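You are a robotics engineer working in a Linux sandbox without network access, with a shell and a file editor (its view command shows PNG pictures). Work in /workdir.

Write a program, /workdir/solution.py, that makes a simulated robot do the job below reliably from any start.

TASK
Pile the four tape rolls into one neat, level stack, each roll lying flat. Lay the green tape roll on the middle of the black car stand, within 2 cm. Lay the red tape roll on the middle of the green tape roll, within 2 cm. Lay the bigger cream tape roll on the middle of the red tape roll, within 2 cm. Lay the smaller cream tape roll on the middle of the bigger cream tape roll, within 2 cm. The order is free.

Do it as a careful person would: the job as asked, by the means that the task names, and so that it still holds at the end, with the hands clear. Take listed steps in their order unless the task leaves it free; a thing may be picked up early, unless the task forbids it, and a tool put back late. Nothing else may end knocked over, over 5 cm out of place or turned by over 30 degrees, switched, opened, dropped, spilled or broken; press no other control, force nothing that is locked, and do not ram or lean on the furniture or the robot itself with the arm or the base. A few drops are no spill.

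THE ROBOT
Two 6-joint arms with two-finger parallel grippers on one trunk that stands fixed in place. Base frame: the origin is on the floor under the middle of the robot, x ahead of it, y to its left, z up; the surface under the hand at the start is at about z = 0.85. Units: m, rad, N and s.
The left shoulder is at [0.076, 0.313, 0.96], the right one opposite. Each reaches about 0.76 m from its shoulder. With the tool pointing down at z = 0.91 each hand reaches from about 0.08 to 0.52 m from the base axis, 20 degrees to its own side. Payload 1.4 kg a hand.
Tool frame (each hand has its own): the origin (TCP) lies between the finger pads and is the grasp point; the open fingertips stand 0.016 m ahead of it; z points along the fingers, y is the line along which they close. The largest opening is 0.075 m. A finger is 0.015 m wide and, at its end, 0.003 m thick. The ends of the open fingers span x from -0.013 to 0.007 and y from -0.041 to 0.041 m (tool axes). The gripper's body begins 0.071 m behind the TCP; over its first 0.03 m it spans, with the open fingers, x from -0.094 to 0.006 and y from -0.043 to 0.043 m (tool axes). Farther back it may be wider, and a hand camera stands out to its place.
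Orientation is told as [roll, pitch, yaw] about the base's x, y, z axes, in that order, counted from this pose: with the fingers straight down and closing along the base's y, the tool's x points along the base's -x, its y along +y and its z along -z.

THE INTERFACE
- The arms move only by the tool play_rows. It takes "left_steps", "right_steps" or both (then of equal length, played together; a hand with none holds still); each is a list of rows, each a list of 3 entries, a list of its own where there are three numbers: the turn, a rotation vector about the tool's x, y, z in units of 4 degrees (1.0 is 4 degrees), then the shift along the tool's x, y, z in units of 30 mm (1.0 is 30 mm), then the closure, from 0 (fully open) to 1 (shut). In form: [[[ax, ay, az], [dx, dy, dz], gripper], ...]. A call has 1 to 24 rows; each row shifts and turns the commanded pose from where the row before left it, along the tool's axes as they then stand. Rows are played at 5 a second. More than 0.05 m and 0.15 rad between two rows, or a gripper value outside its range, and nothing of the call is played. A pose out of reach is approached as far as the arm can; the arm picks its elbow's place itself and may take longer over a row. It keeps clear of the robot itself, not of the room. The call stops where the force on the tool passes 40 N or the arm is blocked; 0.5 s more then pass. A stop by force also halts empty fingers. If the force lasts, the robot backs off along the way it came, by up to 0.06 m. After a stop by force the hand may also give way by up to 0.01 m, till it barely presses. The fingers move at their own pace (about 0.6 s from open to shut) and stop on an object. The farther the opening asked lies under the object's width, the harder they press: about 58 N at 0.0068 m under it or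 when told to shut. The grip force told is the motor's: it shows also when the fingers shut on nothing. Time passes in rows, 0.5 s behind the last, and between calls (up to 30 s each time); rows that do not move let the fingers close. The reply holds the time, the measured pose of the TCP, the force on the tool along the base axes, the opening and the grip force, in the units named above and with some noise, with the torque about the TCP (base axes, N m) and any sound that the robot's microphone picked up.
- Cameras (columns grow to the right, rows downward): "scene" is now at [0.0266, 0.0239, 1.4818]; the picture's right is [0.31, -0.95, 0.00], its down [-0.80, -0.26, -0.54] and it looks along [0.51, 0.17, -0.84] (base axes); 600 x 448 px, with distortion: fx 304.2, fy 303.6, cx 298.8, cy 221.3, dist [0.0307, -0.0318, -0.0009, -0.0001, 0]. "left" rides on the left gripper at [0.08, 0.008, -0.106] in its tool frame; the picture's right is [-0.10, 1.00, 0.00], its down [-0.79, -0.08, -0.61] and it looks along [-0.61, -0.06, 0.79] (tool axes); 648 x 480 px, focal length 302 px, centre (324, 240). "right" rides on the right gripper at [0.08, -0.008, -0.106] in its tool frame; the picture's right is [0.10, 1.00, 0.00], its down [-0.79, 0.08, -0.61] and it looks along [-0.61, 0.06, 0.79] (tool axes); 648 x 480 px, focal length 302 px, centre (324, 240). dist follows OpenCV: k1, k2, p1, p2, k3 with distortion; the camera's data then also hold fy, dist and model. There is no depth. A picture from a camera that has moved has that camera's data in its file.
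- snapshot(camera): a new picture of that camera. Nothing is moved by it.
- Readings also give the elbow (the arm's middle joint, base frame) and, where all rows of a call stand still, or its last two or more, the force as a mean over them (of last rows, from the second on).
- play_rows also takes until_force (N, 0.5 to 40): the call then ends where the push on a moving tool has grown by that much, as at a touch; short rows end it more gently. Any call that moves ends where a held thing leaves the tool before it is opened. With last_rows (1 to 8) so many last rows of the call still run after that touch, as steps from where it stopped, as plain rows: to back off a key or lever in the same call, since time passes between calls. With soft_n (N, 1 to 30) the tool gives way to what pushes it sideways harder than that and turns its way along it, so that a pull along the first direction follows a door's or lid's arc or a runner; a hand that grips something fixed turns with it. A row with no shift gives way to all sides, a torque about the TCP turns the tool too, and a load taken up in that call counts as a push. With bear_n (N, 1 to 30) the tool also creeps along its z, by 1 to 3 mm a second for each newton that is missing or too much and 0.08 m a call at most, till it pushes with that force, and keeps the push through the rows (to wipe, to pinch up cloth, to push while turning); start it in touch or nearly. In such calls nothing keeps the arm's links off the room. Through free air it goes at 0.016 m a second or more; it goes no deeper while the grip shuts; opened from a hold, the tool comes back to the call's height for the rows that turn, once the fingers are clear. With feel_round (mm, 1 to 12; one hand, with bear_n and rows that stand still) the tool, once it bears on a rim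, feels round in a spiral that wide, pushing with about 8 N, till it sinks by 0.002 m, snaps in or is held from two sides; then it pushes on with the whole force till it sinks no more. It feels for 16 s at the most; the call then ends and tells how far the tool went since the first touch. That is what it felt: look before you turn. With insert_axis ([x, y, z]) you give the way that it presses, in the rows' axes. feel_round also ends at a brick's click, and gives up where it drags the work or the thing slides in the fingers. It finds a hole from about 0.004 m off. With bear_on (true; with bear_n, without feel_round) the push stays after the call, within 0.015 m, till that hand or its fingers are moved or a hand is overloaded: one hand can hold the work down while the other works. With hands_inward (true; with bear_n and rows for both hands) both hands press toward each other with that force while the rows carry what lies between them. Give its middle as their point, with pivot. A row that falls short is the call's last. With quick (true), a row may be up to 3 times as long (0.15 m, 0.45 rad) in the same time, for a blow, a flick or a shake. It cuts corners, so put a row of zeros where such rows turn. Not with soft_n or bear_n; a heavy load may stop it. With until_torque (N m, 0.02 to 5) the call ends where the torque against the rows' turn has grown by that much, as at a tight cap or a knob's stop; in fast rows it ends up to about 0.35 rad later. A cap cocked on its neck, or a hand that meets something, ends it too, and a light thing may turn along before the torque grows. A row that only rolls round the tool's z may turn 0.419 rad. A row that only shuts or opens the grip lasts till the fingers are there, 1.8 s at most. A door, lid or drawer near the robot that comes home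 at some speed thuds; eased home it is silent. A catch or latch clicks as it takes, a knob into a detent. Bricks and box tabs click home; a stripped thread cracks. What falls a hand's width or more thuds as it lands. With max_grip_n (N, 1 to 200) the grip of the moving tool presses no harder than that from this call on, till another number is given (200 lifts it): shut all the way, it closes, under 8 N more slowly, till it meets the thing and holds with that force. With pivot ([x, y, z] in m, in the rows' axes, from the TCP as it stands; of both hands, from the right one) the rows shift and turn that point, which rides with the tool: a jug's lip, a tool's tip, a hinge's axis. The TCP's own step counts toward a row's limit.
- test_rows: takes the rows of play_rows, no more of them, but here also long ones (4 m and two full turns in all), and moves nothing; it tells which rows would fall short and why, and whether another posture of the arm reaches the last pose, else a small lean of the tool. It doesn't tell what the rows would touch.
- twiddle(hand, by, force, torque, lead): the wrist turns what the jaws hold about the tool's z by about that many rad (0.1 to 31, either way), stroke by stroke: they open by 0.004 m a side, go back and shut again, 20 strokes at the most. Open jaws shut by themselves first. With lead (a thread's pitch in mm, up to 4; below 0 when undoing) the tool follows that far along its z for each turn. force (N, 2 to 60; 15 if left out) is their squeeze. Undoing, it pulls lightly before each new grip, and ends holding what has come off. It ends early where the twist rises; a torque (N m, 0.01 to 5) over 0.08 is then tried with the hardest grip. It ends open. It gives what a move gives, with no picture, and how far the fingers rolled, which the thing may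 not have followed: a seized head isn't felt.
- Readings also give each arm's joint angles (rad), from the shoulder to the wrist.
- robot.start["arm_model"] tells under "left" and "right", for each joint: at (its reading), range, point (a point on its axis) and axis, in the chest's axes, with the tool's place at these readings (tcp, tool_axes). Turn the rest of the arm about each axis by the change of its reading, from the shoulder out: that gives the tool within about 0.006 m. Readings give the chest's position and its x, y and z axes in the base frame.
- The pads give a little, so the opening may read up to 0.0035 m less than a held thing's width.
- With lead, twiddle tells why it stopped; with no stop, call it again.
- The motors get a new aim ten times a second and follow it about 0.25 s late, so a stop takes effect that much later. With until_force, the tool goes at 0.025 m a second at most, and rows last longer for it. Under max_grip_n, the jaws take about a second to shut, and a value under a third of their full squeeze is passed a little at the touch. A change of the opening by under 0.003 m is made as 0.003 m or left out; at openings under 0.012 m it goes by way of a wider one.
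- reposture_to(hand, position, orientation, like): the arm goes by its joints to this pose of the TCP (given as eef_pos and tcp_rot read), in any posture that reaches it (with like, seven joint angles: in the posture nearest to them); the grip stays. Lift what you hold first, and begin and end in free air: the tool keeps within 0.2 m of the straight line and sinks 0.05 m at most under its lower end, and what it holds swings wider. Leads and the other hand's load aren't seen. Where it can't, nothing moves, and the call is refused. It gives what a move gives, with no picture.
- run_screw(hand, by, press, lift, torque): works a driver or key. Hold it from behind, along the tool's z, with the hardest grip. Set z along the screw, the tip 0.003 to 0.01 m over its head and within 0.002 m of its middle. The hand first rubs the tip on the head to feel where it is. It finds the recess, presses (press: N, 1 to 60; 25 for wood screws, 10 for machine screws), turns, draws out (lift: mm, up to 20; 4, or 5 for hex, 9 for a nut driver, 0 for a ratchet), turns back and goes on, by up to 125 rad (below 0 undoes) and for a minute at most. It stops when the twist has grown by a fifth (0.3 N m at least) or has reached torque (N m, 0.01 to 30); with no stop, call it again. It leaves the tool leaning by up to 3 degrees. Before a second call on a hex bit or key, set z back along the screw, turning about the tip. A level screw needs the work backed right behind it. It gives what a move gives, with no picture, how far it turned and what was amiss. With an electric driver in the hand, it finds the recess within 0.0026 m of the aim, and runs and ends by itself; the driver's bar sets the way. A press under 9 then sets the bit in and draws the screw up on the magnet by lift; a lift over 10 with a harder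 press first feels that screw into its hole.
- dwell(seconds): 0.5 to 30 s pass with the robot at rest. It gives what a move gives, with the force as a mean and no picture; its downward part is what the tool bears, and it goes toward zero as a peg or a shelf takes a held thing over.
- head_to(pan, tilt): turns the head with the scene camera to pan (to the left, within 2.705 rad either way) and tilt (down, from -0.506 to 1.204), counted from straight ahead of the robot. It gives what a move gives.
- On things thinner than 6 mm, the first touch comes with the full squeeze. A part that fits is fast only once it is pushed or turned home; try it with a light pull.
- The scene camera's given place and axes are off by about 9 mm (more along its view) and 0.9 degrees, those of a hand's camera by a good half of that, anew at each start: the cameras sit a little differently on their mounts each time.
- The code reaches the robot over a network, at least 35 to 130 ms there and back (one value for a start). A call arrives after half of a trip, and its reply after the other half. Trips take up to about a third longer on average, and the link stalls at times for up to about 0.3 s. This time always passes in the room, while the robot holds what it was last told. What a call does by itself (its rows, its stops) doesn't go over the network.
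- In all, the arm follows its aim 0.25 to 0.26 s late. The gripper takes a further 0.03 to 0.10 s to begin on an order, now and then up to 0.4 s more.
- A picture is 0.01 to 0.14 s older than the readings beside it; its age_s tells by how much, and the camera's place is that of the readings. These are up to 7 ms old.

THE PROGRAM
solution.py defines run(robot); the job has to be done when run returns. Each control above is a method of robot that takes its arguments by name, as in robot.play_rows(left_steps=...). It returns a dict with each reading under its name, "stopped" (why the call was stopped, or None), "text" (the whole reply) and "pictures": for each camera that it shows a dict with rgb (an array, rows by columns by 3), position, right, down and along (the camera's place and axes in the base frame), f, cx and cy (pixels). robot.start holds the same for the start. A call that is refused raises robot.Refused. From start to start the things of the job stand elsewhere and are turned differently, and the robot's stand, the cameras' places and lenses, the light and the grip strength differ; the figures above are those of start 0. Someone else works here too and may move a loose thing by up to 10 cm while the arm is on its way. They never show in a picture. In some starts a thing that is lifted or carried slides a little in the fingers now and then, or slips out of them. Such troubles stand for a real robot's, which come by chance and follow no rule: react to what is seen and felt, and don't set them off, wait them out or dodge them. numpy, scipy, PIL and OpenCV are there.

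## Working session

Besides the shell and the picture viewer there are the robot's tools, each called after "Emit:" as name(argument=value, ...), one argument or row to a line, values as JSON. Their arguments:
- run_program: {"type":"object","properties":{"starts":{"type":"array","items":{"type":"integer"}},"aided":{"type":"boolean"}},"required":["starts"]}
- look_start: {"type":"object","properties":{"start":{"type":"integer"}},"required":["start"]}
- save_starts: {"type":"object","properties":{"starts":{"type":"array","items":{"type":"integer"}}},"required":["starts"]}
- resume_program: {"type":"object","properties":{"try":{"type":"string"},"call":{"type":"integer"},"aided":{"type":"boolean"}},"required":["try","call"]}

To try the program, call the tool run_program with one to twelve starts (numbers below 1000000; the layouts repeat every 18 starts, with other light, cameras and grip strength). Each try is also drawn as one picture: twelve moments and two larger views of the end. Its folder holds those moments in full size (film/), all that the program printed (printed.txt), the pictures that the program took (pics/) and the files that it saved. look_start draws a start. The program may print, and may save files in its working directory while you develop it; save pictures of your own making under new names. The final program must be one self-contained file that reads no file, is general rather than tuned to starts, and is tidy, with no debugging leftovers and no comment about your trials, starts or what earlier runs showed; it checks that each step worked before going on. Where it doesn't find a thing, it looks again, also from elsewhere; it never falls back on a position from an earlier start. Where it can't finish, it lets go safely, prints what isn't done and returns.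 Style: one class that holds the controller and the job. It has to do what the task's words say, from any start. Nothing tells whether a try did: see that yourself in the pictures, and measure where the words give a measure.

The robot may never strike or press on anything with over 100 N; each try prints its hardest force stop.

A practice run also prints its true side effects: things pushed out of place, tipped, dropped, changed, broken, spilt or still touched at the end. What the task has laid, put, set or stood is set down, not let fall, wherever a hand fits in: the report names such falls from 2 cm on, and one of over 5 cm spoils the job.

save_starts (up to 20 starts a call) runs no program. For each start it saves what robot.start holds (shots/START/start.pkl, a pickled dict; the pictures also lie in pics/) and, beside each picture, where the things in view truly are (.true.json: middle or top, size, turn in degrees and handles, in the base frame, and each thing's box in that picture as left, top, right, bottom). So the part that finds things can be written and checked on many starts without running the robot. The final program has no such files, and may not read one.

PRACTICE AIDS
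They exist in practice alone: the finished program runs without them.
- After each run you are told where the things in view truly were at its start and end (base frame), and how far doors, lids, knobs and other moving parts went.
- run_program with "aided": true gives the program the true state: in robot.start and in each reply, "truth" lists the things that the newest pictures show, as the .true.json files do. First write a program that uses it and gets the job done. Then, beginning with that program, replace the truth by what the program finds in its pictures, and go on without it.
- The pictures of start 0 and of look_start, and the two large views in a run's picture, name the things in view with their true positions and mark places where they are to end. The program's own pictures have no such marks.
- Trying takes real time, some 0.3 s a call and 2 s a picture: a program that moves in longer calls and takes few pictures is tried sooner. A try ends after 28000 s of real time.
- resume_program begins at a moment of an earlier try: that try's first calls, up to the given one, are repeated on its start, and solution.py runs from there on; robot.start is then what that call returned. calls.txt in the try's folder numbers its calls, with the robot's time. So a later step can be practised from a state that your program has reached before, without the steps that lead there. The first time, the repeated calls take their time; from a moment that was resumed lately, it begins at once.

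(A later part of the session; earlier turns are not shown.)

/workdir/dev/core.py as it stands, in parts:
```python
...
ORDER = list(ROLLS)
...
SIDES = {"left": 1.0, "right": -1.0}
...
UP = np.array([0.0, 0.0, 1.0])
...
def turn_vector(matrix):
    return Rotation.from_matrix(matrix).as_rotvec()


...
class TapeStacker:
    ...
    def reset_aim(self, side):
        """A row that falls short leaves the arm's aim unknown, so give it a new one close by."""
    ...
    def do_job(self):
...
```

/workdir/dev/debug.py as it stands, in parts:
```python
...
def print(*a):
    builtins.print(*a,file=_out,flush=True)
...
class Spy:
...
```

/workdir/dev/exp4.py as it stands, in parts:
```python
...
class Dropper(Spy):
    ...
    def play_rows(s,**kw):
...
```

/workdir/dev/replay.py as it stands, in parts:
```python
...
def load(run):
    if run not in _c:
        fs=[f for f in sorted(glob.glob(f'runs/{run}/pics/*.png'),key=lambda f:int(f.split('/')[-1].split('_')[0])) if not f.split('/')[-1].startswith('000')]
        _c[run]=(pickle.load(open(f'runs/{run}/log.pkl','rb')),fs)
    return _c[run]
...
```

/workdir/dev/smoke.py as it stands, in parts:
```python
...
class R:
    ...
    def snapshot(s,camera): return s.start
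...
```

```bash
cd /workdir && sed -n 150,200p runs/019_start51/out.txt | grep -v "stops so far" | cut -c1-200; python3 - <<'E'
import pickle,numpy as np
np.set_printoptions(precision=4,suppress=True,linewidth=200)
P=pickle.load(open('runs/019_start51/plays.pkl','rb'))
for side,n,a0,r0,aims,r1,F,q0,q1,call,held in P:
    if 111<=call<=124 or 140<=call<=146: print(call,n,'aim0',a0[0],'read0',r0[0],'-> aim',aims[-1][0],'read',r1[0],'F',F,'q',np.array(q1))
E
grep -n "^ *12[0-3]" runs/019_start51/calls.txt | cut -c1-400; cat dev/mont.py; python3 dev/mont.py runs/019_start51 33 34 35 36 41 42
```

```text
    nudge 3 err [-0.2 -0.5 -0.5] spare 16 F [2.8, 1.0, -1.6]
 #39 call 135 t=229 right tcp [ 0.696  -0.1369  0.8727] F [2.8, 1.0, -1.6] gap 0.0541
    small cream roll: [ 0.7046 -0.1375  0.8455] d [ 3.5 -2.3  3.8] sl 0 sup 0.82 shown 1.00 sc 0.55 lean [ 0.1 -4.6 -0.2] 
    nudge 3 err [0.7 0.4 4.6] spare 6 F [1.1, 0.9, -0.3]
 #40 call 139 t=237 right tcp [ 0.6984 -0.1388  0.8816] F [1.1, 0.9, -0.3] gap 0.0541
    small cream roll: [ 0.7072 -0.137   0.8464] d [2.7 0.6 0.9] sl 0 sup 0.89 shown 1.00 sc 0.55 lean [-0. -5. -0.] 
  plan small cream roll right tilt 52 swing 0
    nudge 3 err [ 0.6 -0.7 -2.4] spare 8 F [-3.6, -1.2, 0.8]
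 #41 call 143 t=243 right tcp [ 0.7025 -0.139   0.8755] F [-3.6, -1.2, 0.8] gap 0.0541
    small cream roll: [ 0.7067 -0.137   0.8456] d [-0.6 -0.1 -0.8] sl 0 sup 0.80 shown 1.00 sc 0.55 lean [-0.  -5.1  0. ] 
    nudge 3 err [-0.2  0.9 -1.7] spare 13 F [3.3, 0.1, -0.5]
 #42 call 147 t=248 right tcp [ 0.7013 -0.1374  0.8561] F [3.3, 0.1, -0.5] gap 0.0541
    small cream roll: [ 0.7033 -0.1367  0.8458] d [-3.3  0.3  0.2] sl 0 sup 0.83 shown 1.00 sc 0.55 lean [ 0.1 -4.9 -0.1] 
    nudge 3 err [ 1.3 -0.1  0.9] spare 15 F [-3.3, -1.0, -0.9]
 #43 call 151 t=252 right tcp [ 0.6997 -0.1382  0.8592] F [-3.3, -1.0, -0.9] gap 0.0541
    small cream roll: [ 0.7048 -0.137   0.8455] d [ 1.4 -0.3 -0.3] sl 0 sup 0.71 shown 1.00 sc 0.55 lean [ 0.  -4.6 -0. ] 
  gap 0.0 -> 0.0269 16.4
 #44 call 154 t=258 right tcp [ 0.697  -0.1392  0.8842] F [1.5, 1.2, -1.8] gap 0.0269
    held [ 0.7    -0.1382  0.8685] in tool [10.3  0.2 12.2] n [-0.802 -0.    -0.597] tilt 2.0 sup 0.90
  place (None, np.float64(0.5811668551554926))
 #45 call 157 t=266 right tcp [ 0.4143 -0.069   1.0333] F [3.8, 1.5, 2.5] gap 0.0269
    held [ 0.4164 -0.0675  1.0179] in tool [10.9  0.2 11.2] n [-0.796 -0.004 -0.605] tilt 0.9 sup 0.81
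    big cream roll: [ 0.4172 -0.0648  0.9402] d [  3.8   3.  -13.4] sl 0 sup 0.88 shown 0.81 sc 0.96 lean [ 0.1 -4.  -0.1] mount [-3.6  3.7 11.1]
    nudge 3 err [0.5 0.1 0.3] spare 174 F [-1.4, -1.4, -2.4]
 #46 call 161 t=271 right tcp [ 0.4167 -0.0653  0.9992] F [-1.4, -1.4, -2.4] gap 0.0269
    held [ 0.4191 -0.0635  0.984 ] in tool [10.2  0.2 11.5] n [-0.791 -0.014 -0.612] tilt 1.0 sup 0.79
    big cream roll: [ 0.4192 -0.0642  0.9397] d [ 2.   0.6 -0.5] sl 0 sup 0.77 shown 1.00 sc 0.96 lean [-0.1 -4.6  0. ] 
111 4 aim0 [ 0.6979 -0.1389  0.8855] read0 [ 0.6958 -0.1386  0.8787] -> aim [ 0.7081 -0.1396  0.8817] read [ 0.7078 -0.1382  0.8829] F [-12.0, -4.4, -1.2] q [ 0.246  1.203  0.     0.525  0.571  1.573 -0.002]
112 5 aim0 [ 0.7081 -0.1396  0.8817] read0 [ 0.7078 -0.1382  0.8829] -> aim [ 0.7026 -0.1394  0.8799] read [ 0.7035 -0.1391  0.8769] F [-2.8, -0.2, -0.8] q [ 0.246  1.196  0.     0.555  0.571  1.571 -0.003]
114 8 aim0 [ 0.7026 -0.1394  0.8799] read0 [ 0.7035 -0.1391  0.8769] -> aim [ 0.7022 -0.1386  0.8613] read [ 0.7037 -0.1376  0.8721] F [-3.0, -1.2, 1.7] q [ 0.248  1.171  0.     0.627  0.51   1.573 -0.005]
115 5 aim0 [ 0.7022 -0.1386  0.8613] read0 [ 0.7037 -0.1376  0.8721] -> aim [ 0.7009 -0.1419  0.8447] read [ 0.7021 -0.1394  0.8548] F [0.3, -0.8, 2.0] q [ 0.246  1.185  0.     0.66   0.48   1.578 -0.003]
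116 5 aim0 [ 0.7009 -0.1419  0.8447] read0 [ 0.7021 -0.1394  0.8548] -> aim [ 0.7034 -0.1389  0.8603] read [ 0.7025 -0.1395  0.8548] F [-11.1, -2.1, -1.6] q [ 0.246  1.197  0.     0.632  0.501  1.576 -0.003]
118 6 aim0 [ 0.7034 -0.1389  0.8603] read0 [ 0.7025 -0.1395  0.8548] -> aim [ 0.6993 -0.1383  0.8616] read [ 0.6995 -0.1388  0.8547] F [8.3, 1.9, 0.2] q [ 0.248  1.164  0.     0.698  0.463  1.576 -0.003]
119 2 aim0 [ 0.6993 -0.1383  0.8616] read0 [ 0.6995 -0.1388  0.8547] -> aim [ 0.7    -0.1409  0.8656] read [ 0.6975 -0.1412  0.8544] F [6.2, 2.6, -1.6] q [ 0.244  1.141  0.     0.747  0.436  1.574 -0.003]
120 4 aim0 [ 0.7    -0.1409  0.8656] read0 [ 0.6975 -0.1412  0.8544] -> aim [ 0.6988 -0.1388  0.8545] read [ 0.7008 -0.1392  0.8607] F [-0.9, 1.1, 1.7] q [0.248 1.162 0.    0.682 0.473 1.58  0.   ]
123 4 aim0 [ 0.6988 -0.1388  0.8545] read0 [ 0.7008 -0.1392  0.8607] -> aim [ 0.6977 -0.1382  0.8555] read [ 0.7015 -0.1397  0.8585] F [1.0, 0.2, -0.1] q [0.246 1.148 0.    0.728 0.431 1.578 0.002]
124 10 aim0 [ 0.7014 -0.1396  0.8583] read0 [ 0.7015 -0.1397  0.8585] -> aim [ 0.6871 -0.1433  0.93  ] read [ 0.6875 -0.1447  0.9145] F [3.3, 1.0, -1.9] q [0.244 1.063 0.    0.658 0.606 1.578 0.002]
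140 9 aim0 [ 0.6972 -0.1383  0.878 ] read0 [ 0.6975 -0.1391  0.881 ] -> aim [ 0.7011 -0.1373  0.8803] read [ 0.699  -0.1382  0.8797] F [-2.0, -0.7, 0.0] q [0.248 1.15  0.    0.63  0.539 1.567 0.002]
141 5 aim0 [ 0.7011 -0.1373  0.8803] read0 [ 0.699  -0.1382  0.8797] -> aim [ 0.7026 -0.1389  0.8757] read [ 0.701  -0.1383  0.8809] F [-3.5, -0.7, 0.1] q [ 0.246  1.162  0.     0.604  0.548  1.571 -0.002]
142 3 aim0 [ 0.7026 -0.1389  0.8757] read0 [ 0.701  -0.1383  0.8809] -> aim [ 0.7007 -0.1393  0.8671] read [ 0.7017 -0.1392  0.8746] F [-3.6, -1.2, 0.8] q [0.246 1.175 0.    0.6   0.546 1.574 0.002]
144 10 aim0 [ 0.7007 -0.1393  0.8671] read0 [ 0.7017 -0.1392  0.8746] -> aim [ 0.7004 -0.137   0.8605] read [ 0.7008 -0.1382  0.8671] F [-1.8, -0.6, 1.1] q [ 0.248  1.145  0.     0.7    0.464  1.571 -0.002]
145 3 aim0 [ 0.7004 -0.137   0.8605] read0 [ 0.7008 -0.1382  0.8671] -> aim [ 0.7008 -0.1398  0.8506] read [ 0.7023 -0.139   0.8586] F [-2.3, -1.1, 1.7] q [0.246 1.176 0.    0.661 0.48  1.571 0.   ]
146 3 aim0 [ 0.7008 -0.1398  0.8506] read0 [ 0.7023 -0.139   0.8586] -> aim [ 0.7005 -0.1374  0.8605] read [ 0.7003 -0.1377  0.8555] F [3.3, 0.1, -0.5] q [0.248 1.164 0.    0.698 0.456 1.571 0.   ]
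120:120 198.8 s play_rows
121:121 198.9 s snapshot
122:122 200.2 s play_rows
123:123 202.4 s play_rows
import sys,cv2,numpy as np
d=sys.argv[1];ims=[]
for a in sys.argv[2:]:
    im=cv2.imread(f'runs/{d}/v{int(a):03d}.jpg')
    if im.shape[1]==600: c=im[90:330,140:460]
    else: c=im[100:340,164:484]
    c=cv2.resize(c,None,fx=1.6,fy=1.6,interpolation=cv2.INTER_CUBIC);cv2.putText(c,a,(5,25),0,.8,(0,255,255),2);ims.append(c)
while len(ims)%3 and len(ims)>3: ims.append(ims[0]*0)
cv2.imwrite('/tmp/h.png',np.vstack([np.hstack(ims[i:i+3]) for i in range(0,len(ims),3)]))[ WARN:0@0.014] global loadsave.cpp:275 findDecoder imread_('runs/runs/019_start51/v033.jpg'): can't open/read file: check file path/integrity
Traceback (most recent call last):
  File "/workdir/dev/mont.py", line 5, in <module>
    if im.shape[1]==600: c=im[90:330,140:460]
       ^^^^^^^^
AttributeError: 'NoneType' object has no attribute 'shape'
```

View /tmp/h.png

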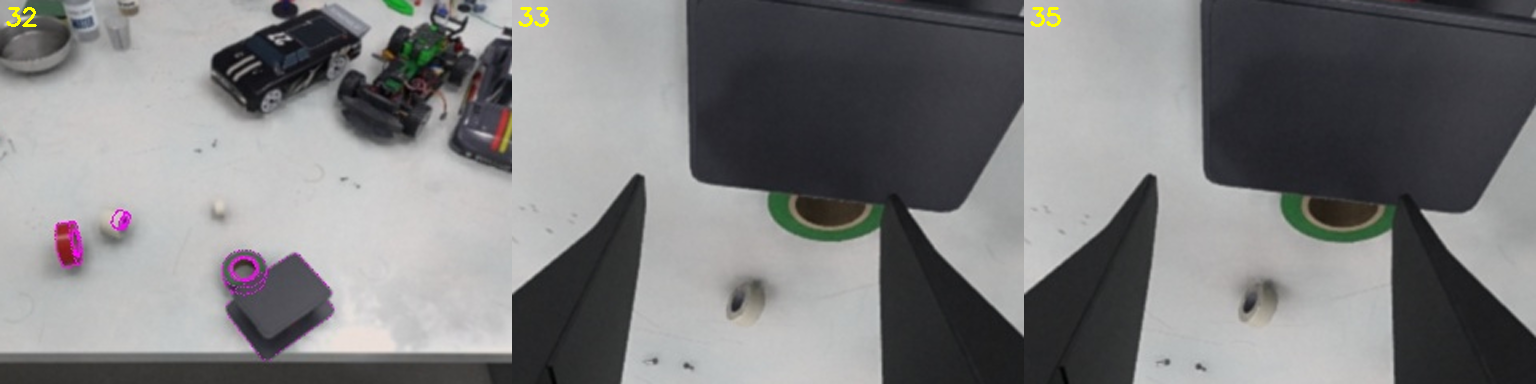

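```bash
cd /workdir && python3 dev/mont.py 019_start51 34 35 36 41 42 43
```

```text
(no output)
```

View /tmp/h.png

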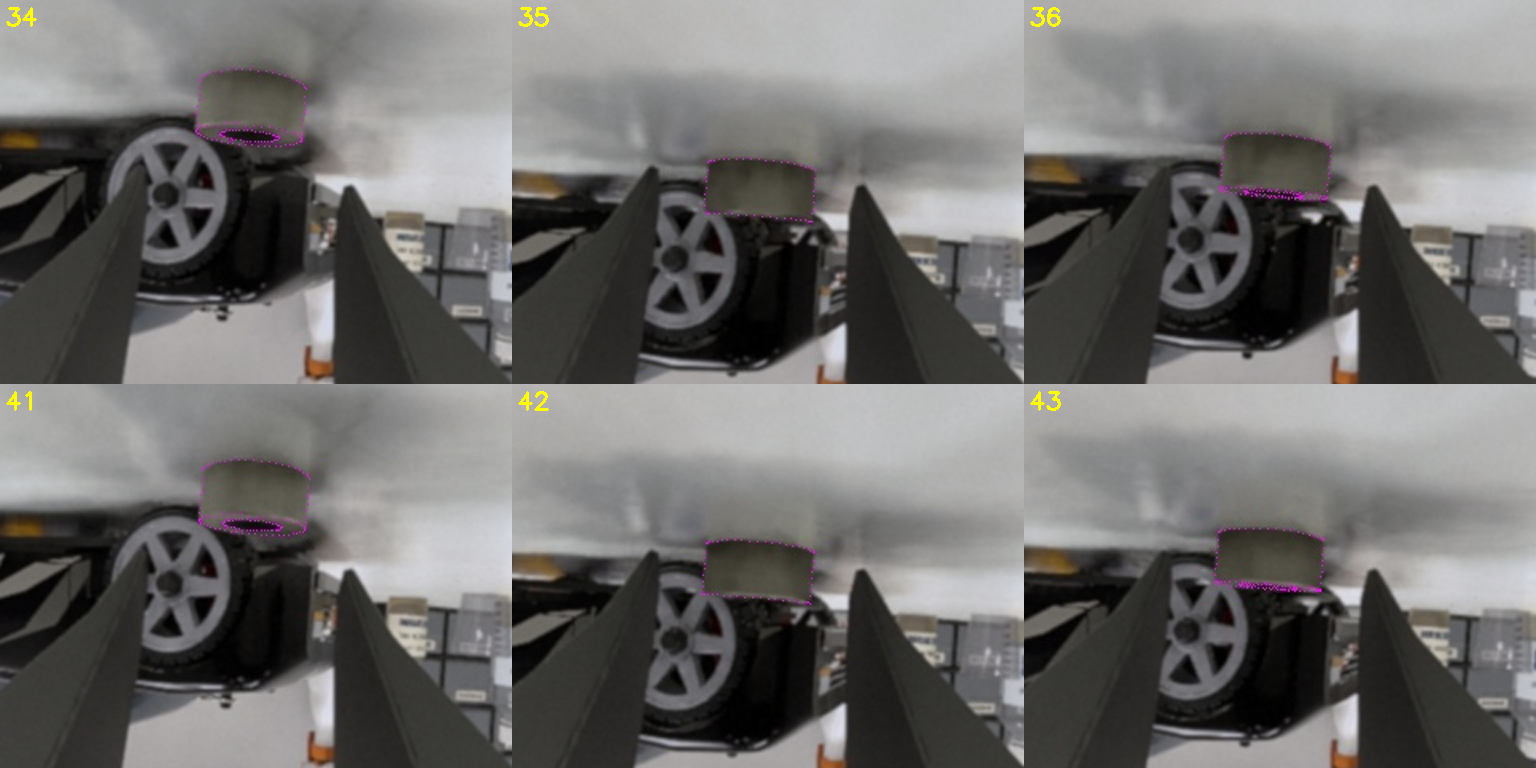

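```bash
cd /workdir && python3 - <<'E'
exec(open('dev/core.py').read())
import pickle
np.set_printoptions(precision=4,suppress=True,linewidth=200)
P=pickle.load(open('runs/019_start51/plays.pkl','rb'))
for side,n,a0,r0,aims,r1,F,q0,q1,call,held in P:
    if 114<=call<=123:
        print(call,'read0',r0[0],np.degrees(turn_vector(r0[1]@a0[1].T)).round(2))
        for p,a in [a0]+aims: print('    ',p,np.degrees(turn_vector(a@a0[1].T)).round(2))
E
ls runs/019_start51; tail -5 runs/019_start51/printed.txt; grep -l "passed its limit" runs/*/out.txt
```

```text
114 read0 [ 0.7035 -0.1391  0.8769] [0.04 0.07 0.15]
     [ 0.7026 -0.1394  0.8799] [0. 0. 0.]
     [ 0.7026 -0.1394  0.8782] [-0.03 -0.01  0.  ]
     [ 0.7025 -0.1393  0.8761] [-0.07 -0.03  0.01]
     [ 0.7025 -0.1392  0.8737] [-0.12 -0.04  0.01]
     [ 0.7024 -0.139   0.871 ] [-0.17 -0.06  0.02]
     [ 0.7024 -0.1389  0.8679] [-0.23 -0.09  0.02]
     [ 0.7023 -0.1387  0.8643] [-0.3  -0.11  0.03]
     [ 0.7022 -0.1386  0.8613] [-0.36 -0.13  0.03]
     [ 0.7022 -0.1386  0.8613] [-0.36 -0.13  0.03]
115 read0 [ 0.7037 -0.1376  0.8721] [ 0.45 -0.49  0.28]
     [ 0.7022 -0.1386  0.8613] [0. 0. 0.]
     [ 0.702  -0.1391  0.8587] [-0.05  0.19 -0.06]
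     [ 0.7016 -0.1402  0.853 ] [-0.14  0.62 -0.19]
     [ 0.7011 -0.1413  0.8473] [-0.24  1.05 -0.32]
     [ 0.7009 -0.1419  0.8447] [-0.29  1.24 -0.38]
     [ 0.7009 -0.1419  0.8447] [-0.29  1.24 -0.38]
116 read0 [ 0.7021 -0.1394  0.8548] [ 0.34 -0.83  0.26]
     [ 0.7009 -0.1419  0.8447] [0. 0. 0.]
     [ 0.7013 -0.1414  0.8471] [ 0.07 -0.18  0.07]
     [ 0.7021 -0.1404  0.8525] [ 0.22 -0.56  0.22]
     [ 0.703  -0.1394  0.8579] [ 0.37 -0.95  0.38]
     [ 0.7034 -0.1389  0.8603] [ 0.44 -1.13  0.45]
     [ 0.7034 -0.1389  0.8603] [ 0.44 -1.13  0.45]
118 read0 [ 0.7025 -0.1395  0.8548] [-0.07  0.55 -0.11]
     [ 0.7034 -0.1389  0.8603] [0. 0. 0.]
     [ 0.7027 -0.1388  0.8605] [ 0.03 -0.06 -0.01]
     [ 0.702  -0.1387  0.8607] [ 0.05 -0.12 -0.03]
     [ 0.7012 -0.1386  0.861 ] [ 0.09 -0.19 -0.05]
     [ 0.7003 -0.1384  0.8613] [ 0.12 -0.27 -0.07]
     [ 0.6993 -0.1383  0.8616] [ 0.17 -0.36 -0.09]
     [ 0.6993 -0.1383  0.8616] [ 0.17 -0.36 -0.09]
119 read0 [ 0.6995 -0.1388  0.8547] [-0.18  0.69  0.1 ]
     [ 0.6993 -0.1383  0.8616] [0. 0. 0.]
     [ 0.7    -0.1409  0.8656] [ 0.14 -0.44 -0.29]
     [ 0.7    -0.1409  0.8656] [ 0.14 -0.44 -0.29]
120 read0 [ 0.6975 -0.1412  0.8544] [-0.22  1.04  0.24]
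     [ 0.7    -0.1409  0.8656] [0. 0. 0.]
     [ 0.6997 -0.1403  0.8627] [-0.09  0.3   0.03]
     [ 0.6991 -0.1393  0.8574] [-0.25  0.85  0.1 ]
     [ 0.6988 -0.1388  0.8545] [-0.34  1.14  0.13]
     [ 0.6988 -0.1388  0.8545] [-0.34  1.14  0.13]
123 read0 [ 0.7008 -0.1392  0.8607] [ 0.08 -0.41  0.05]
     [ 0.6988 -0.1388  0.8545] [0. 0. 0.]
     [ 0.6985 -0.1386  0.8548] [ 0.24 -0.14  0.04]
     [ 0.6981 -0.1384  0.8551] [ 0.51 -0.3   0.09]
     [ 0.6977 -0.1382  0.8555] [ 0.81 -0.48  0.13]
     [ 0.6977 -0.1382  0.8555] [ 0.81 -0.48  0.13]
calls.txt
film
film.png
log.pkl
out.txt
pics
plays.pkl
printed.txt
solution.py
v001.jpg
v002.jpg
v003.jpg
v004.jpg
v005.jpg
v006.jpg
v007.jpg
v008.jpg
v009.jpg
v010.jpg
v011.jpg
v012.jpg
v013.jpg
v014.jpg
v015.jpg
v016.jpg
v017.jpg
v018.jpg
v019.jpg
v020.jpg
v021.jpg
v022.jpg
v023.jpg
v024.jpg
v025.jpg
v026.jpg
v027.jpg
v028.jpg
v029.jpg
v030.jpg
v031.jpg
v032.jpg
v033.jpg
v034.jpg
v035.jpg
v036.jpg
v037.jpg
v038.jpg
v039.jpg
v040.jpg
v041.jpg
v042.jpg
v043.jpg
v044.jpg
v045.jpg
v046.jpg
v047.jpg
v048.jpg
v049.jpg
runs/019_start51/out.txt
```

```bash
cd /workdir && for s in 42 47; do echo == $s; grep -v "nudge\|!! stopped" runs/019_start$s/out.txt | grep -B5 -A5 "slipped" | cut -c1-210; done; echo; grep -B3 -A6 "not where" runs/019_start55/out.txt | cut -c1-220
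```

```text
== 42
    red roll: [0.5281 0.0845 0.8583] d [-0.8 -1.3 -0.3] sl 0 sup 0.94 shown 1.00 sc 0.90 lean [-2.3  0.2  1.1] 
 #14 call 50 t=78 left tcp [0.525  0.0856 0.8714] F [-0.9, 0.3, 1.1] gap 0.075
    red roll: [0.5277 0.0837 0.8582] d [-0.5 -0.8 -0. ] sl 0 sup 0.96 shown 1.00 sc 0.90 lean [-2.4  0.1  1.1] 
  gap 0.0 -> 0.061 19.4
   !! 52 stopped in row 6 (left hand): the held thing left the tool; the commanded pose is now the measured one
Looking again: the red roll slipped out of the fingers.
 #15 call 56 t=91 scene [('i', 0.339, -0.124, 0.911), ('c', 0.338, -0.126, 0.876), ('i', 0.525, 0.08, 0.859), ('m', 0.622, 0.022, 0.864), ('l', 0.686, -0.151, 0.856)]
    scene 1 car s [ 0.335 -0.12   0.902] 0.78/0.96 | green [ 0.337 -0.119  0.911] 0.00/0.00 | red r [0.521 0.082 0.859] 0.65/0.98 | big c [0.616 0.025 0.864] 0.91/0.96 | small [ 0.68  -0.146  0.856] 0.50/0.95
  plan red roll left tilt 24 swing 0
  gap 0.075 -> 0.075 0.2
 #16 call 59 t=100 left tcp [0.4958 0.0946 0.95  ] F [-5.8, 3.0, -2.2] gap 0.075
--
  gap 0.0 -> 0.0595 19.1
 #21 call 77 t=121 left tcp [0.5222 0.0853 0.9005] F [-6.6, 3.7, -4.4] gap 0.0595
    held [0.5235 0.0847 0.8911] in tool [2.4 0.  9.1] n [-0.42   0.002 -0.908] tilt 1.6 sup 0.81
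  place (None, np.float64(-0.985129731571974))
   !! 78 stopped in row 5 (left hand): the held thing left the tool; the commanded pose is now the measured one
Looking again: the red roll slipped out of the fingers.
 #22 call 81 t=130 scene [('i', 0.339, -0.124, 0.911), ('c', 0.338, -0.126, 0.876), ('i', 0.523, 0.072, 0.859), ('m', 0.622, 0.022, 0.864), ('l', 0.686, -0.151, 0.856)]
    scene 1 car s [ 0.337 -0.121  0.902] 0.75/0.94 | green [ 0.339 -0.121  0.911] 0.00/0.00 | red r [0.521 0.074 0.859] 0.66/0.98 | big c [0.618 0.023 0.864] 0.93/0.99 | small [ 0.681 -0.148  0.856] 0.52/0.93
  plan red roll left tilt 24 swing 0
  gap 0.075 -> 0.075 0.0
 #23 call 84 t=138 left tcp [0.4964 0.0876 0.9507] F [-4.4, 2.4, -2.0] gap 0.075
== 47
    green roll: [0.3845 0.1069 0.8648] d [ 0.8 -1.  -0.6] sl 0 sup 0.95 shown 1.00 sc 0.99 lean [-0.3  2.2  0.1] 
 #5 call 22 t=33 right tcp [0.3832 0.1076 0.8785] F [-0.4, -1.7, -2.6] gap 0.075
    green roll: [0.3834 0.1079 0.8659] d [-1.2  1.   1.1] sl 0 sup 0.95 shown 1.00 sc 0.99 lean [-0.3  2.2  0.1] 
  gap 0.0 -> 0.0611 17.0
   !! 24 stopped in row 7 (right hand): the held thing left the tool; the commanded pose is now the measured one
Looking again: the green roll slipped out of the fingers.
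 #6 call 29 t=49 scene [('i', 0.391, 0.109, 0.859), ('c', 0.495, -0.162, 0.876), ('i', 0.568, 0.132, 0.859), ('m', 0.6, -0.071, 0.864), ('l', 0.618, -0.003, 0.856)]
    scene 0 car s [ 0.486 -0.15   0.902] 0.97/0.66 | green [0.387 0.117 0.859] 0.78/0.98 | red r [0.561 0.139 0.859] 0.60/0.98 | big c [ 0.588 -0.06   0.864] 0.80/0.81 | small [0.607 0.006 0.856] 0.48/0.74
  plan green roll right tilt 24 swing 0
  gap 0.075 -> 0.0747 0.0
 #7 call 32 t=58 right tcp [0.3736 0.0945 0.948 ] F [-5.2, -4.2, -2.0] gap 0.0747

  place (None, np.float64(0.48228932904342786))
 #8 call 28 t=45 right tcp [ 0.3951 -0.1236  0.9645] F [4.1, 1.6, 0.1] gap 0.0606
    held [ 0.3972 -0.1223  0.9531] in tool [ 1.   0.2 11.6] n [-0.312  0.003 -0.95 ] tilt 0.9 sup 0.85
Looking again: the car stand is not where it was.
 #9 call 30 t=48 scene [('i', 0.391, -0.299, 0.958), ('c', 0.409, -0.015, 0.876), ('i', 0.529, 0.133, 0.859), ('m', 0.599, 0.04, 0.864), ('l', 0.58, -0.059, 0.856)]
    scene 0 car s [ 0.409 -0.03   0.902] 1.00/1.00 | red r [0.531 0.116 0.859] 0.65/0.97 | big c [0.6   0.022 0.864] 0.79/0.93 | small [ 0.579 -0.076  0.856] 0.51/0.87
  place (None, np.float64(0.6585858330910045))
 #10 call 32 t=54 right tcp [ 0.4061 -0.0342  0.9679] F [-7.4, -5.4, -3.8] gap 0.0603
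    held [ 0.408  -0.0325  0.9569] in tool [ 1.   0.2 11.3] n [-0.318 -0.    -0.948] tilt 0.7 sup 0.93
    car stand: [0.4027 0.0013 0.9104] d [-6.  31.5  8.8] sl 0 sup 0.97 shown 0.64 sc 0.90 lean [-0.6  6.   0.3] mount [-1.3  0.   0.5]
```

View /workdir/runs/019_start42/film.png

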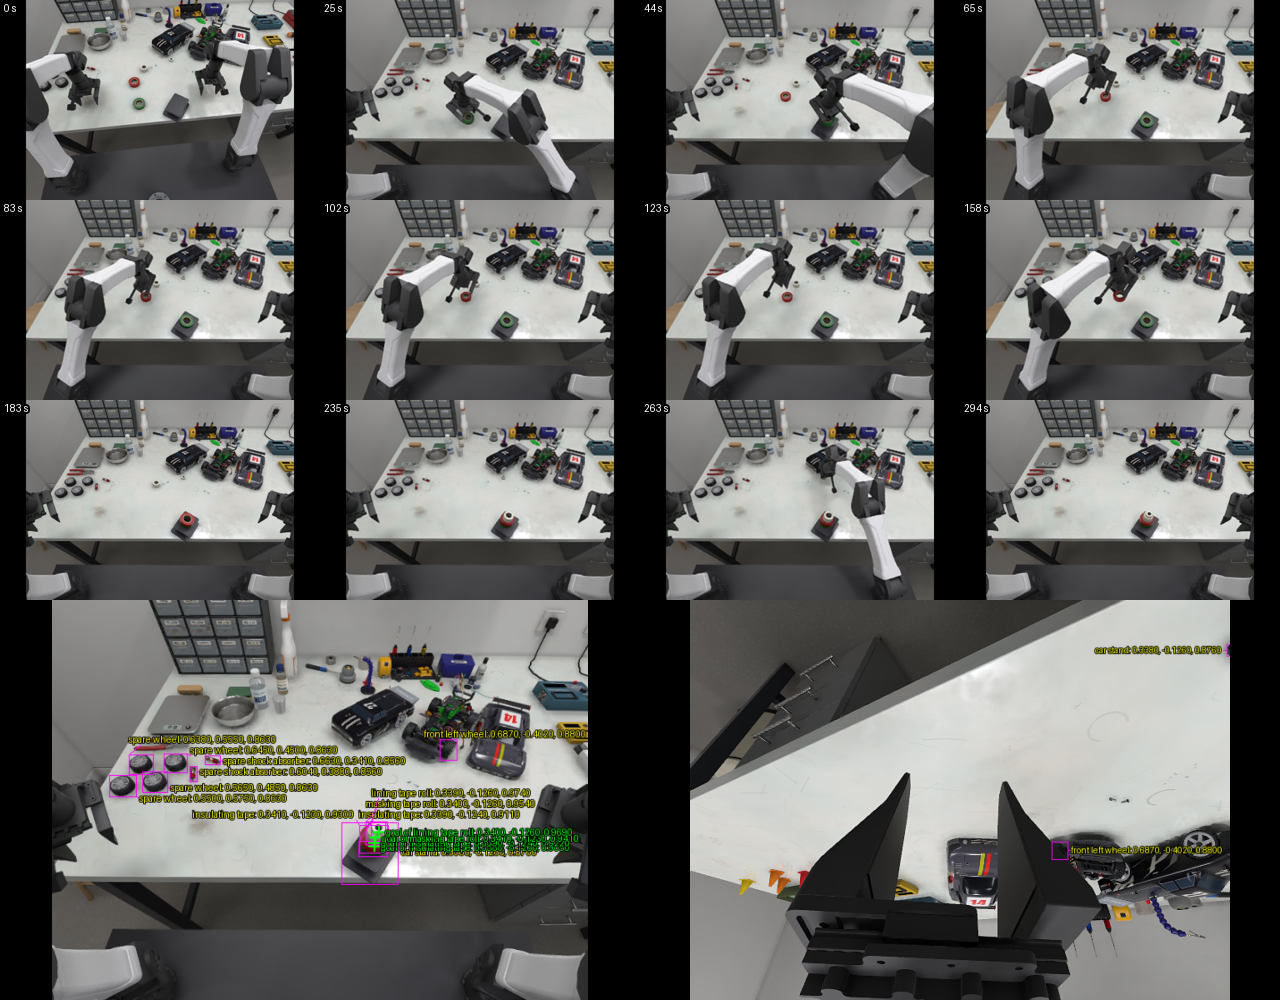

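```bash
cd /workdir && for s in 40 41 44; do echo == $s; grep -B1 -A1 "job begins" runs/017_start$s/out.txt | cut -c1-250;  grep "!! stood\|!! topple\|Looking\|lies on\|Not done\|hand search" runs/017_start$s/out.txt | cut -c1-120 | head -16; done
```

```text
== 40
 #29 call 129 t=297 right tcp [ 0.28   -0.0996  1.0651] F [4.9, 3.3, 4.4] gap 0.054
  !! job begins
 #30 call 131 t=301 scene [('i', 0.479, 0.237, 0.881), ('c', 0.462, -0.018, 0.876), ('i', 0.413, 0.133, 0.881), ('m', 0.385, 0.271, 0.87), ('l', 0.548, -0.217, 0.863)]
  !! stood green roll [0.4739 0.2337 0.8896]
  !! stood red roll [0.4121 0.1159 0.8883]
  !! stood big cream roll [0.3903 0.2733 0.8809]
  !! stood small cream roll [ 0.5378 -0.2199  0.8746]
  !! topple left green roll [ 0.67  0.74 -0.  ]
The green roll lies on the car stand, 4 mm off its middle.
  !! topple left red roll [0.89 0.47 0.  ]
The red roll lies on the green roll, 3 mm off its middle.
  !! hand search big cream roll
Looking again: the big cream roll is not where it was.
Looking again: the big cream roll is not where it was.
  !! hand search big cream roll
Not done: aborted
== 41
 #30 call 145 t=316 right tcp [ 0.27   -0.1042  1.0724] F [2.4, 1.2, 3.7] gap 0.0541
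  !! job begins
 #31 call 147 t=320 scene [('i', 0.507, 0.27, 0.881), ('c', 0.378, -0.099, 0.876), ('i', 0.44, 0.094, 0.881), ('m', 0.419, -0.328, 0.87), ('l', 0.452, -0.049, 0.856)]
  !! stood green roll [0.5037 0.2622 0.8954]
  !! stood red roll [0.445  0.0559 0.9115]
  !! stood big cream roll [ 0.4149 -0.3206  0.8978]
  !! stood small cream roll [ 0.5118 -0.041   0.8839]
  !! topple left green roll [ 0.62  0.79 -0.01]
Looking again: the fingers don't get round the green roll.
Looking again: the fingers don't get round the green roll.
Looking again: the fingers don't get round the green roll.
Looking again: the fingers don't get round the green roll.
Looking again: the fingers don't get round the green roll.
Looking again: the fingers don't get round the green roll.
Looking again: the fingers don't get round the green roll.
Looking again: the fingers don't get round the green roll.
Looking again: the fingers don't get round the green roll.
Looking again: the fingers don't get round the green roll.
Looking again: the fingers don't get round the green roll.
== 44
 #31 call 148 t=345 right tcp [ 0.2829 -0.0995  1.0702] F [2.9, 2.1, 1.3] gap 0.0749
  !! job begins
 #32 call 150 t=348 scene [('i', 0.393, -0.003, 0.862), ('c', 0.341, -0.052, 0.876), ('i', 0.426, 0.244, 0.88), ('m', 0.47, 0.189, 0.87), ('l', 0.505, 0.035, 0.863)]
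  !! stood green roll [ 0.5107 -0.0486  0.8876]
  !! stood red roll [0.418  0.2499 0.8894]
  !! stood big cream roll [0.4776 0.1713 0.8786]
  !! stood small cream roll [0.509  0.0413 0.8736]
Looking again: the green roll is not where it was.
Looking again: the green roll is not where it was.
  !! hand search green roll
Looking again: the green roll is not where it was.
  !! hand search green roll
Looking again: the green roll is not where it was.
  !! hand search green roll
Looking again: the green roll is not where it was.
  !! hand search green roll
Looking again: the green roll is not where it was.
  !! hand search green roll
Looking again: the green roll is not where it was.
```

```bash
cd /workdir && grep -n "scene \[" runs/017_start40/out.txt | cut -c1-200 | sed -n 5,16p; sed -n 250,258p runs/017_start40/calls.txt; sed -n 144,148p runs/017_start41/calls.txt;  sed -n 147,151p runs/017_start44/calls.txt; cat > dev/exp7.py <<'E'

# ---------------- resumed with rolls on their rims
class Abort(Exception): pass
class Exp(Debug):
    fails=0
    def search_with_hands(s,name):
        print('  !! hand search',name); s.fails+=1
        if s.fails>3: raise Abort()
        return super().search_with_hands(name)
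MAX_ROUNDS=14
def run(robot):
    spy=Spy(robot); pics={c:spy.snapshot(camera=c)['pictures'][c] for c in ('left','right')}
    st=spy.play_rows(left_steps=[[[0,0,0],[0,0,0],0.0]]*4,right_steps=[[[0,0,0],[0,0,0],0.0]]*4)
    spy.start=dict(st,pictures=pics)
    d=Exp(spy); d.fallen=set(ORDER)
    for side in SIDES: d.reset_aim(side); d.hands[side]['mount_shifts']=[]
    try: d.do_job()
    except Abort: print('Not done: aborted')
    except Exception: print(traceback.format_exc()); raise
    finally: pickle.dump(d.log,open('log.pkl','wb')); pickle.dump(d.plays,open('plays.pkl','wb'))
E
cat dev/core.py dev/debug.py dev/exp7.py > solution.py && python3 -m py_compile solution.py
```

```text
91: #23 call 116 t=262 scene [('i', 0.479, 0.237, 0.881), ('c', 0.462, -0.018, 0.876), ('i', 0.413, 0.133, 0.881), ('m', 0.385, 0.271, 0.87), ('l', 0.548, -0.217, 0.863)]
100: #30 call 131 t=301 scene [('i', 0.479, 0.237, 0.881), ('c', 0.462, -0.018, 0.876), ('i', 0.413, 0.133, 0.881), ('m', 0.385, 0.271, 0.87), ('l', 0.548, -0.217, 0.863)]
125: #36 call 155 t=349 scene [('i', 0.504, 0.271, 0.859), ('c', 0.462, -0.018, 0.876), ('i', 0.413, 0.133, 0.881), ('m', 0.385, 0.271, 0.87), ('l', 0.548, -0.217, 0.863)]
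166: #47 call 191 t=408 scene [('i', 0.462, -0.022, 0.911), ('c', 0.462, -0.018, 0.876), ('i', 0.413, 0.133, 0.881), ('m', 0.385, 0.271, 0.87), ('l', 0.548, -0.217, 0.863)]
191: #53 call 215 t=455 scene [('i', 0.462, -0.022, 0.911), ('c', 0.462, -0.018, 0.876), ('i', 0.447, 0.149, 0.859), ('m', 0.385, 0.271, 0.87), ('l', 0.548, -0.217, 0.863)]
237: #65 call 253 t=520 scene [('i', 0.462, -0.022, 0.911), ('c', 0.462, -0.018, 0.876), ('i', 0.464, -0.021, 0.93), ('m', 0.385, 0.271, 0.87), ('l', 0.548, -0.217, 0.863)]
239: #66 call 256 t=540 scene [('i', 0.462, -0.022, 0.911), ('c', 0.462, -0.018, 0.876), ('i', 0.464, -0.021, 0.93), ('m', 0.385, 0.271, 0.87), ('l', 0.548, -0.217, 0.863)]
241: #67 call 259 t=558 scene [('i', 0.462, -0.022, 0.911), ('c', 0.462, -0.018, 0.876), ('i', 0.464, -0.021, 0.93), ('m', 0.385, 0.271, 0.87), ('l', 0.548, -0.217, 0.863)]
254: #75 call 280 t=642 scene [('i', 0.462, -0.022, 0.911), ('c', 0.462, -0.018, 0.876), ('i', 0.464, -0.021, 0.93), ('m', 0.385, 0.271, 0.87), ('l', 0.548, -0.217, 0.863)]
260: #77 call 285 t=670 scene [('i', 0.462, -0.022, 0.911), ('c', 0.462, -0.018, 0.876), ('i', 0.464, -0.021, 0.93), ('m', 0.385, 0.271, 0.87), ('l', 0.548, -0.217, 0.863)]
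262: #78 call 288 t=691 scene [('i', 0.462, -0.022, 0.911), ('c', 0.462, -0.018, 0.876), ('i', 0.464, -0.021, 0.93), ('m', 0.385, 0.271, 0.87), ('l', 0.548, -0.217, 0.863)]
264: #79 call 291 t=711 scene [('i', 0.462, -0.022, 0.911), ('c', 0.462, -0.018, 0.876), ('i', 0.464, -0.021, 0.93), ('m', 0.385, 0.271, 0.87), ('l', 0.548, -0.217, 0.863)]
250 514.0 s play_rows
251 519.5 s play_rows
252 520.2 s play_rows
253 520.3 s snapshot
254 538.9 s head_to
255 540.0 s dwell
256 540.0 s snapshot
257 557.1 s head_to
258 558.2 s dwell
144 315.7 s play_rows
145 315.8 s snapshot
146 319.6 s play_rows
147 319.7 s snapshot
148 335.8 s play_rows
147 344.6 s play_rows
148 344.6 s snapshot
149 348.4 s play_rows
150 348.4 s snapshot
151 361.8 s play_rows
```

```bash
cd /workdir && python3 - <<'E'
s=open('dev/exp7.py').read()
s=s.replace("    for side in SIDES: d.reset_aim","""    spy.snapshot(camera='scene')
    if any('insulating' in t['name'] and t['centre'][2]>0.92 for t in spy.truth): d.stack=[UP*0.0095,UP*0.0285]; d.fallen=set(ORDER[2:])
    for side in SIDES: d.reset_aim""")
open('dev/exp7.py','w').write(s)
E
cat dev/core.py dev/debug.py dev/exp7.py > solution.py && python3 -m py_compile solution.py
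```

```text
(no output)
```

Emit:
resume_program(
  try="017_start40",
  call=252,
  aided=true,
)

```text
start 40: the program ran to its end; ended at 1170 s after 190 calls; force stops 0; side effects: none; picture: runs/020_start40/film.png
truly, at the start (base frame, m): insulating tape middle [0.462, 0.159, 0.859], turned 50.0 degrees; car stand middle [0.462, -0.018, 0.876], turned 117.0 degrees; insulating tape middle [0.573, 0.205, 0.859], turned 77.0 degrees; masking tape roll middle [0.707, 0.125, 0.864], turned -22.0 degrees; lining tape roll middle [0.689, -0.095, 0.856], turned -161.0 degrees; M3 by 10 screw middle [0.613, -0.235, 0.852], turned 40.0 degrees; front left wheel middle [0.737, -0.352, 0.88], turned to -0.0 degrees (shut 0.0, open 360.0); steering knuckle middle [0.742, -0.347, 0.881], turned to 0.0 degrees (shut 0.0, open 16.0); suspension arm middle [0.764, -0.328, 0.874], turned to -0.0 degrees (shut 0.0, open 7.0); servo lead middle [0.771, -0.413, 0.861], turned to -0.0 degrees (shut 0.0, open 50.0); suspension arm middle [0.805, -0.279, 0.874], turned to -0.0 degrees (shut 0.0, open 7.0); steering knuckle middle [0.818, -0.253, 0.881], turned to 0.0 degrees (shut 0.0, open 16.0); front right wheel middle [0.823, -0.248, 0.88], turned to 0.0 degrees (shut 0.0, open 360.0); M3 by 12 screw middle [0.705, -0.001, 0.852], turned -15.0 degrees; M3 by 8 screw middle [0.686, 0.028, 0.852], turned 70.0 degrees; pickup wheel middle [0.793, -0.094, 0.878], turned to -0.0 degrees (shut 0.0, open 360.0)
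truly, at the end (base frame, m): insulating tape middle [0.462, -0.022, 0.911], turned -91.0 degrees; car stand middle [0.462, -0.018, 0.876], turned 117.0 degrees; insulating tape middle [0.464, -0.021, 0.93], turned -34.0 degrees; masking tape roll middle [0.38, 0.281, 0.87], turned 24.0 degrees; lining tape roll middle [0.548, -0.217, 0.863], turned -13.0 degrees; spare wheel middle [0.615, 0.535, 0.863], turned -50.0 degrees; spare shock absorber middle [0.654, 0.438, 0.856], turned -78.0 degrees; spare wheel middle [0.6, 0.625, 0.863], turned -90.0 degrees
truly, parts that move: front left wheel turns from 0 (shut) to 360 (open) degrees: -0 at the start, -0 to -0 on the way, -0 at the end; steering knuckle turns from 0 (shut) to 16 (open) degrees: 0 at the start, 0 to 0 on the way, 0 at the end; suspension arm turns from 0 (shut) to 7 (open) degrees: -0 at the start, -0 to -0 on the way, -0 at the end; servo lead turns from 0 (shut) to 50 (open) degrees: -0 at the start, -0 to -0 on the way, -0 at the end; suspension arm turns from 0 (shut) to 7 (open) degrees: -0 at the start, -0 to -0 on the way, -0 at the end; steering knuckle turns from 0 (shut) to 16 (open) degrees: 0 at the start, 0 to 0 on the way, 0 at the end; front right wheel turns from 0 (shut) to 360 (open) degrees: 0 at the start, 0 to 0 on the way, 0 at the end; pickup wheel turns from 0 (shut) to 360 (open) degrees: -0 at the start, -0 to -0 on the way, -0 at the end
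```

Emit:
resume_program(
  try="017_start41",
  call=146,
  aided=true,
)

```text
start 41: the program ran to its end; ended at 1062 s after 309 calls; force stops 0; side effects: tape roll was dropped, not set down; picture: runs/021_start41/film.png
truly, at the start (base frame, m): insulating tape middle [0.381, 0.04, 0.859], turned 130.0 degrees; car stand middle [0.378, -0.099, 0.876], turned 79.0 degrees; insulating tape middle [0.598, 0.076, 0.859], turned 172.0 degrees; masking tape roll middle [0.636, -0.102, 0.864], turned 112.0 degrees; lining tape roll middle [0.643, -0.173, 0.856], turned 72.0 degrees; used cable tie middle [0.631, 0.314, 0.852], turned -70.0 degrees; spare wheel middle [0.615, 0.485, 0.863], turned -50.0 degrees; spare shock absorber middle [0.654, 0.388, 0.856], turned -78.0 degrees; used cable tie middle [0.661, 0.302, 0.852], turned -20.0 degrees; spare wheel middle [0.6, 0.575, 0.863], turned -90.0 degrees; spare shock absorber middle [0.713, 0.341, 0.856], turned -23.0 degrees; spare wheel middle [0.695, 0.45, 0.863], turned 30.0 degrees
truly, at the end (base frame, m): insulating tape middle [0.376, -0.096, 0.911], turned -12.0 degrees; car stand middle [0.378, -0.099, 0.876], turned 80.0 degrees; insulating tape middle [0.375, -0.099, 0.93], turned 134.0 degrees; masking tape roll middle [0.47, -0.433, 0.87], turned -148.0 degrees; lining tape roll middle [0.452, -0.049, 0.856], turned 79.0 degrees; spare wheel middle [0.615, 0.485, 0.863], turned -50.0 degrees; spare wheel middle [0.6, 0.575, 0.863], turned -90.0 degrees; spare shock absorber middle [0.654, 0.388, 0.856], turned -78.0 degrees
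truly, parts that move: bench scale tare button slides from 0 (shut) to 2 (open) mm: -0 at the start, -0 to -0 on the way, -0 at the end; pickup wheel turns from 0 (shut) to 360 (open) degrees: -0 at the start, -0 to -0 on the way, -0 at the end; pickup wheel turns from 0 (shut) to 360 (open) degrees: -0 at the start, -0 to -0 on the way, -0 at the end; front right wheel turns from 0 (shut) to 360 (open) degrees: 0 at the start, 0 to 0 on the way, 0 at the end; suspension arm turns from 0 (shut) to 7 (open) degrees: -0 at the start, -0 to -0 on the way, -0 at the end; pickup wheel turns from 0 (shut) to 360 (open) degrees: -0 at the start, -0 to -0 on the way, -0 at the end; battery strap turns from 180 (shut) to 0 (open) degrees: -0 at the start, -0 to -0 on the way, -0 at the end; battery lead turns from 0 (shut) to 30 (open) degrees: -0 at the start, -0 to -0 on the way, -0 at the end
```

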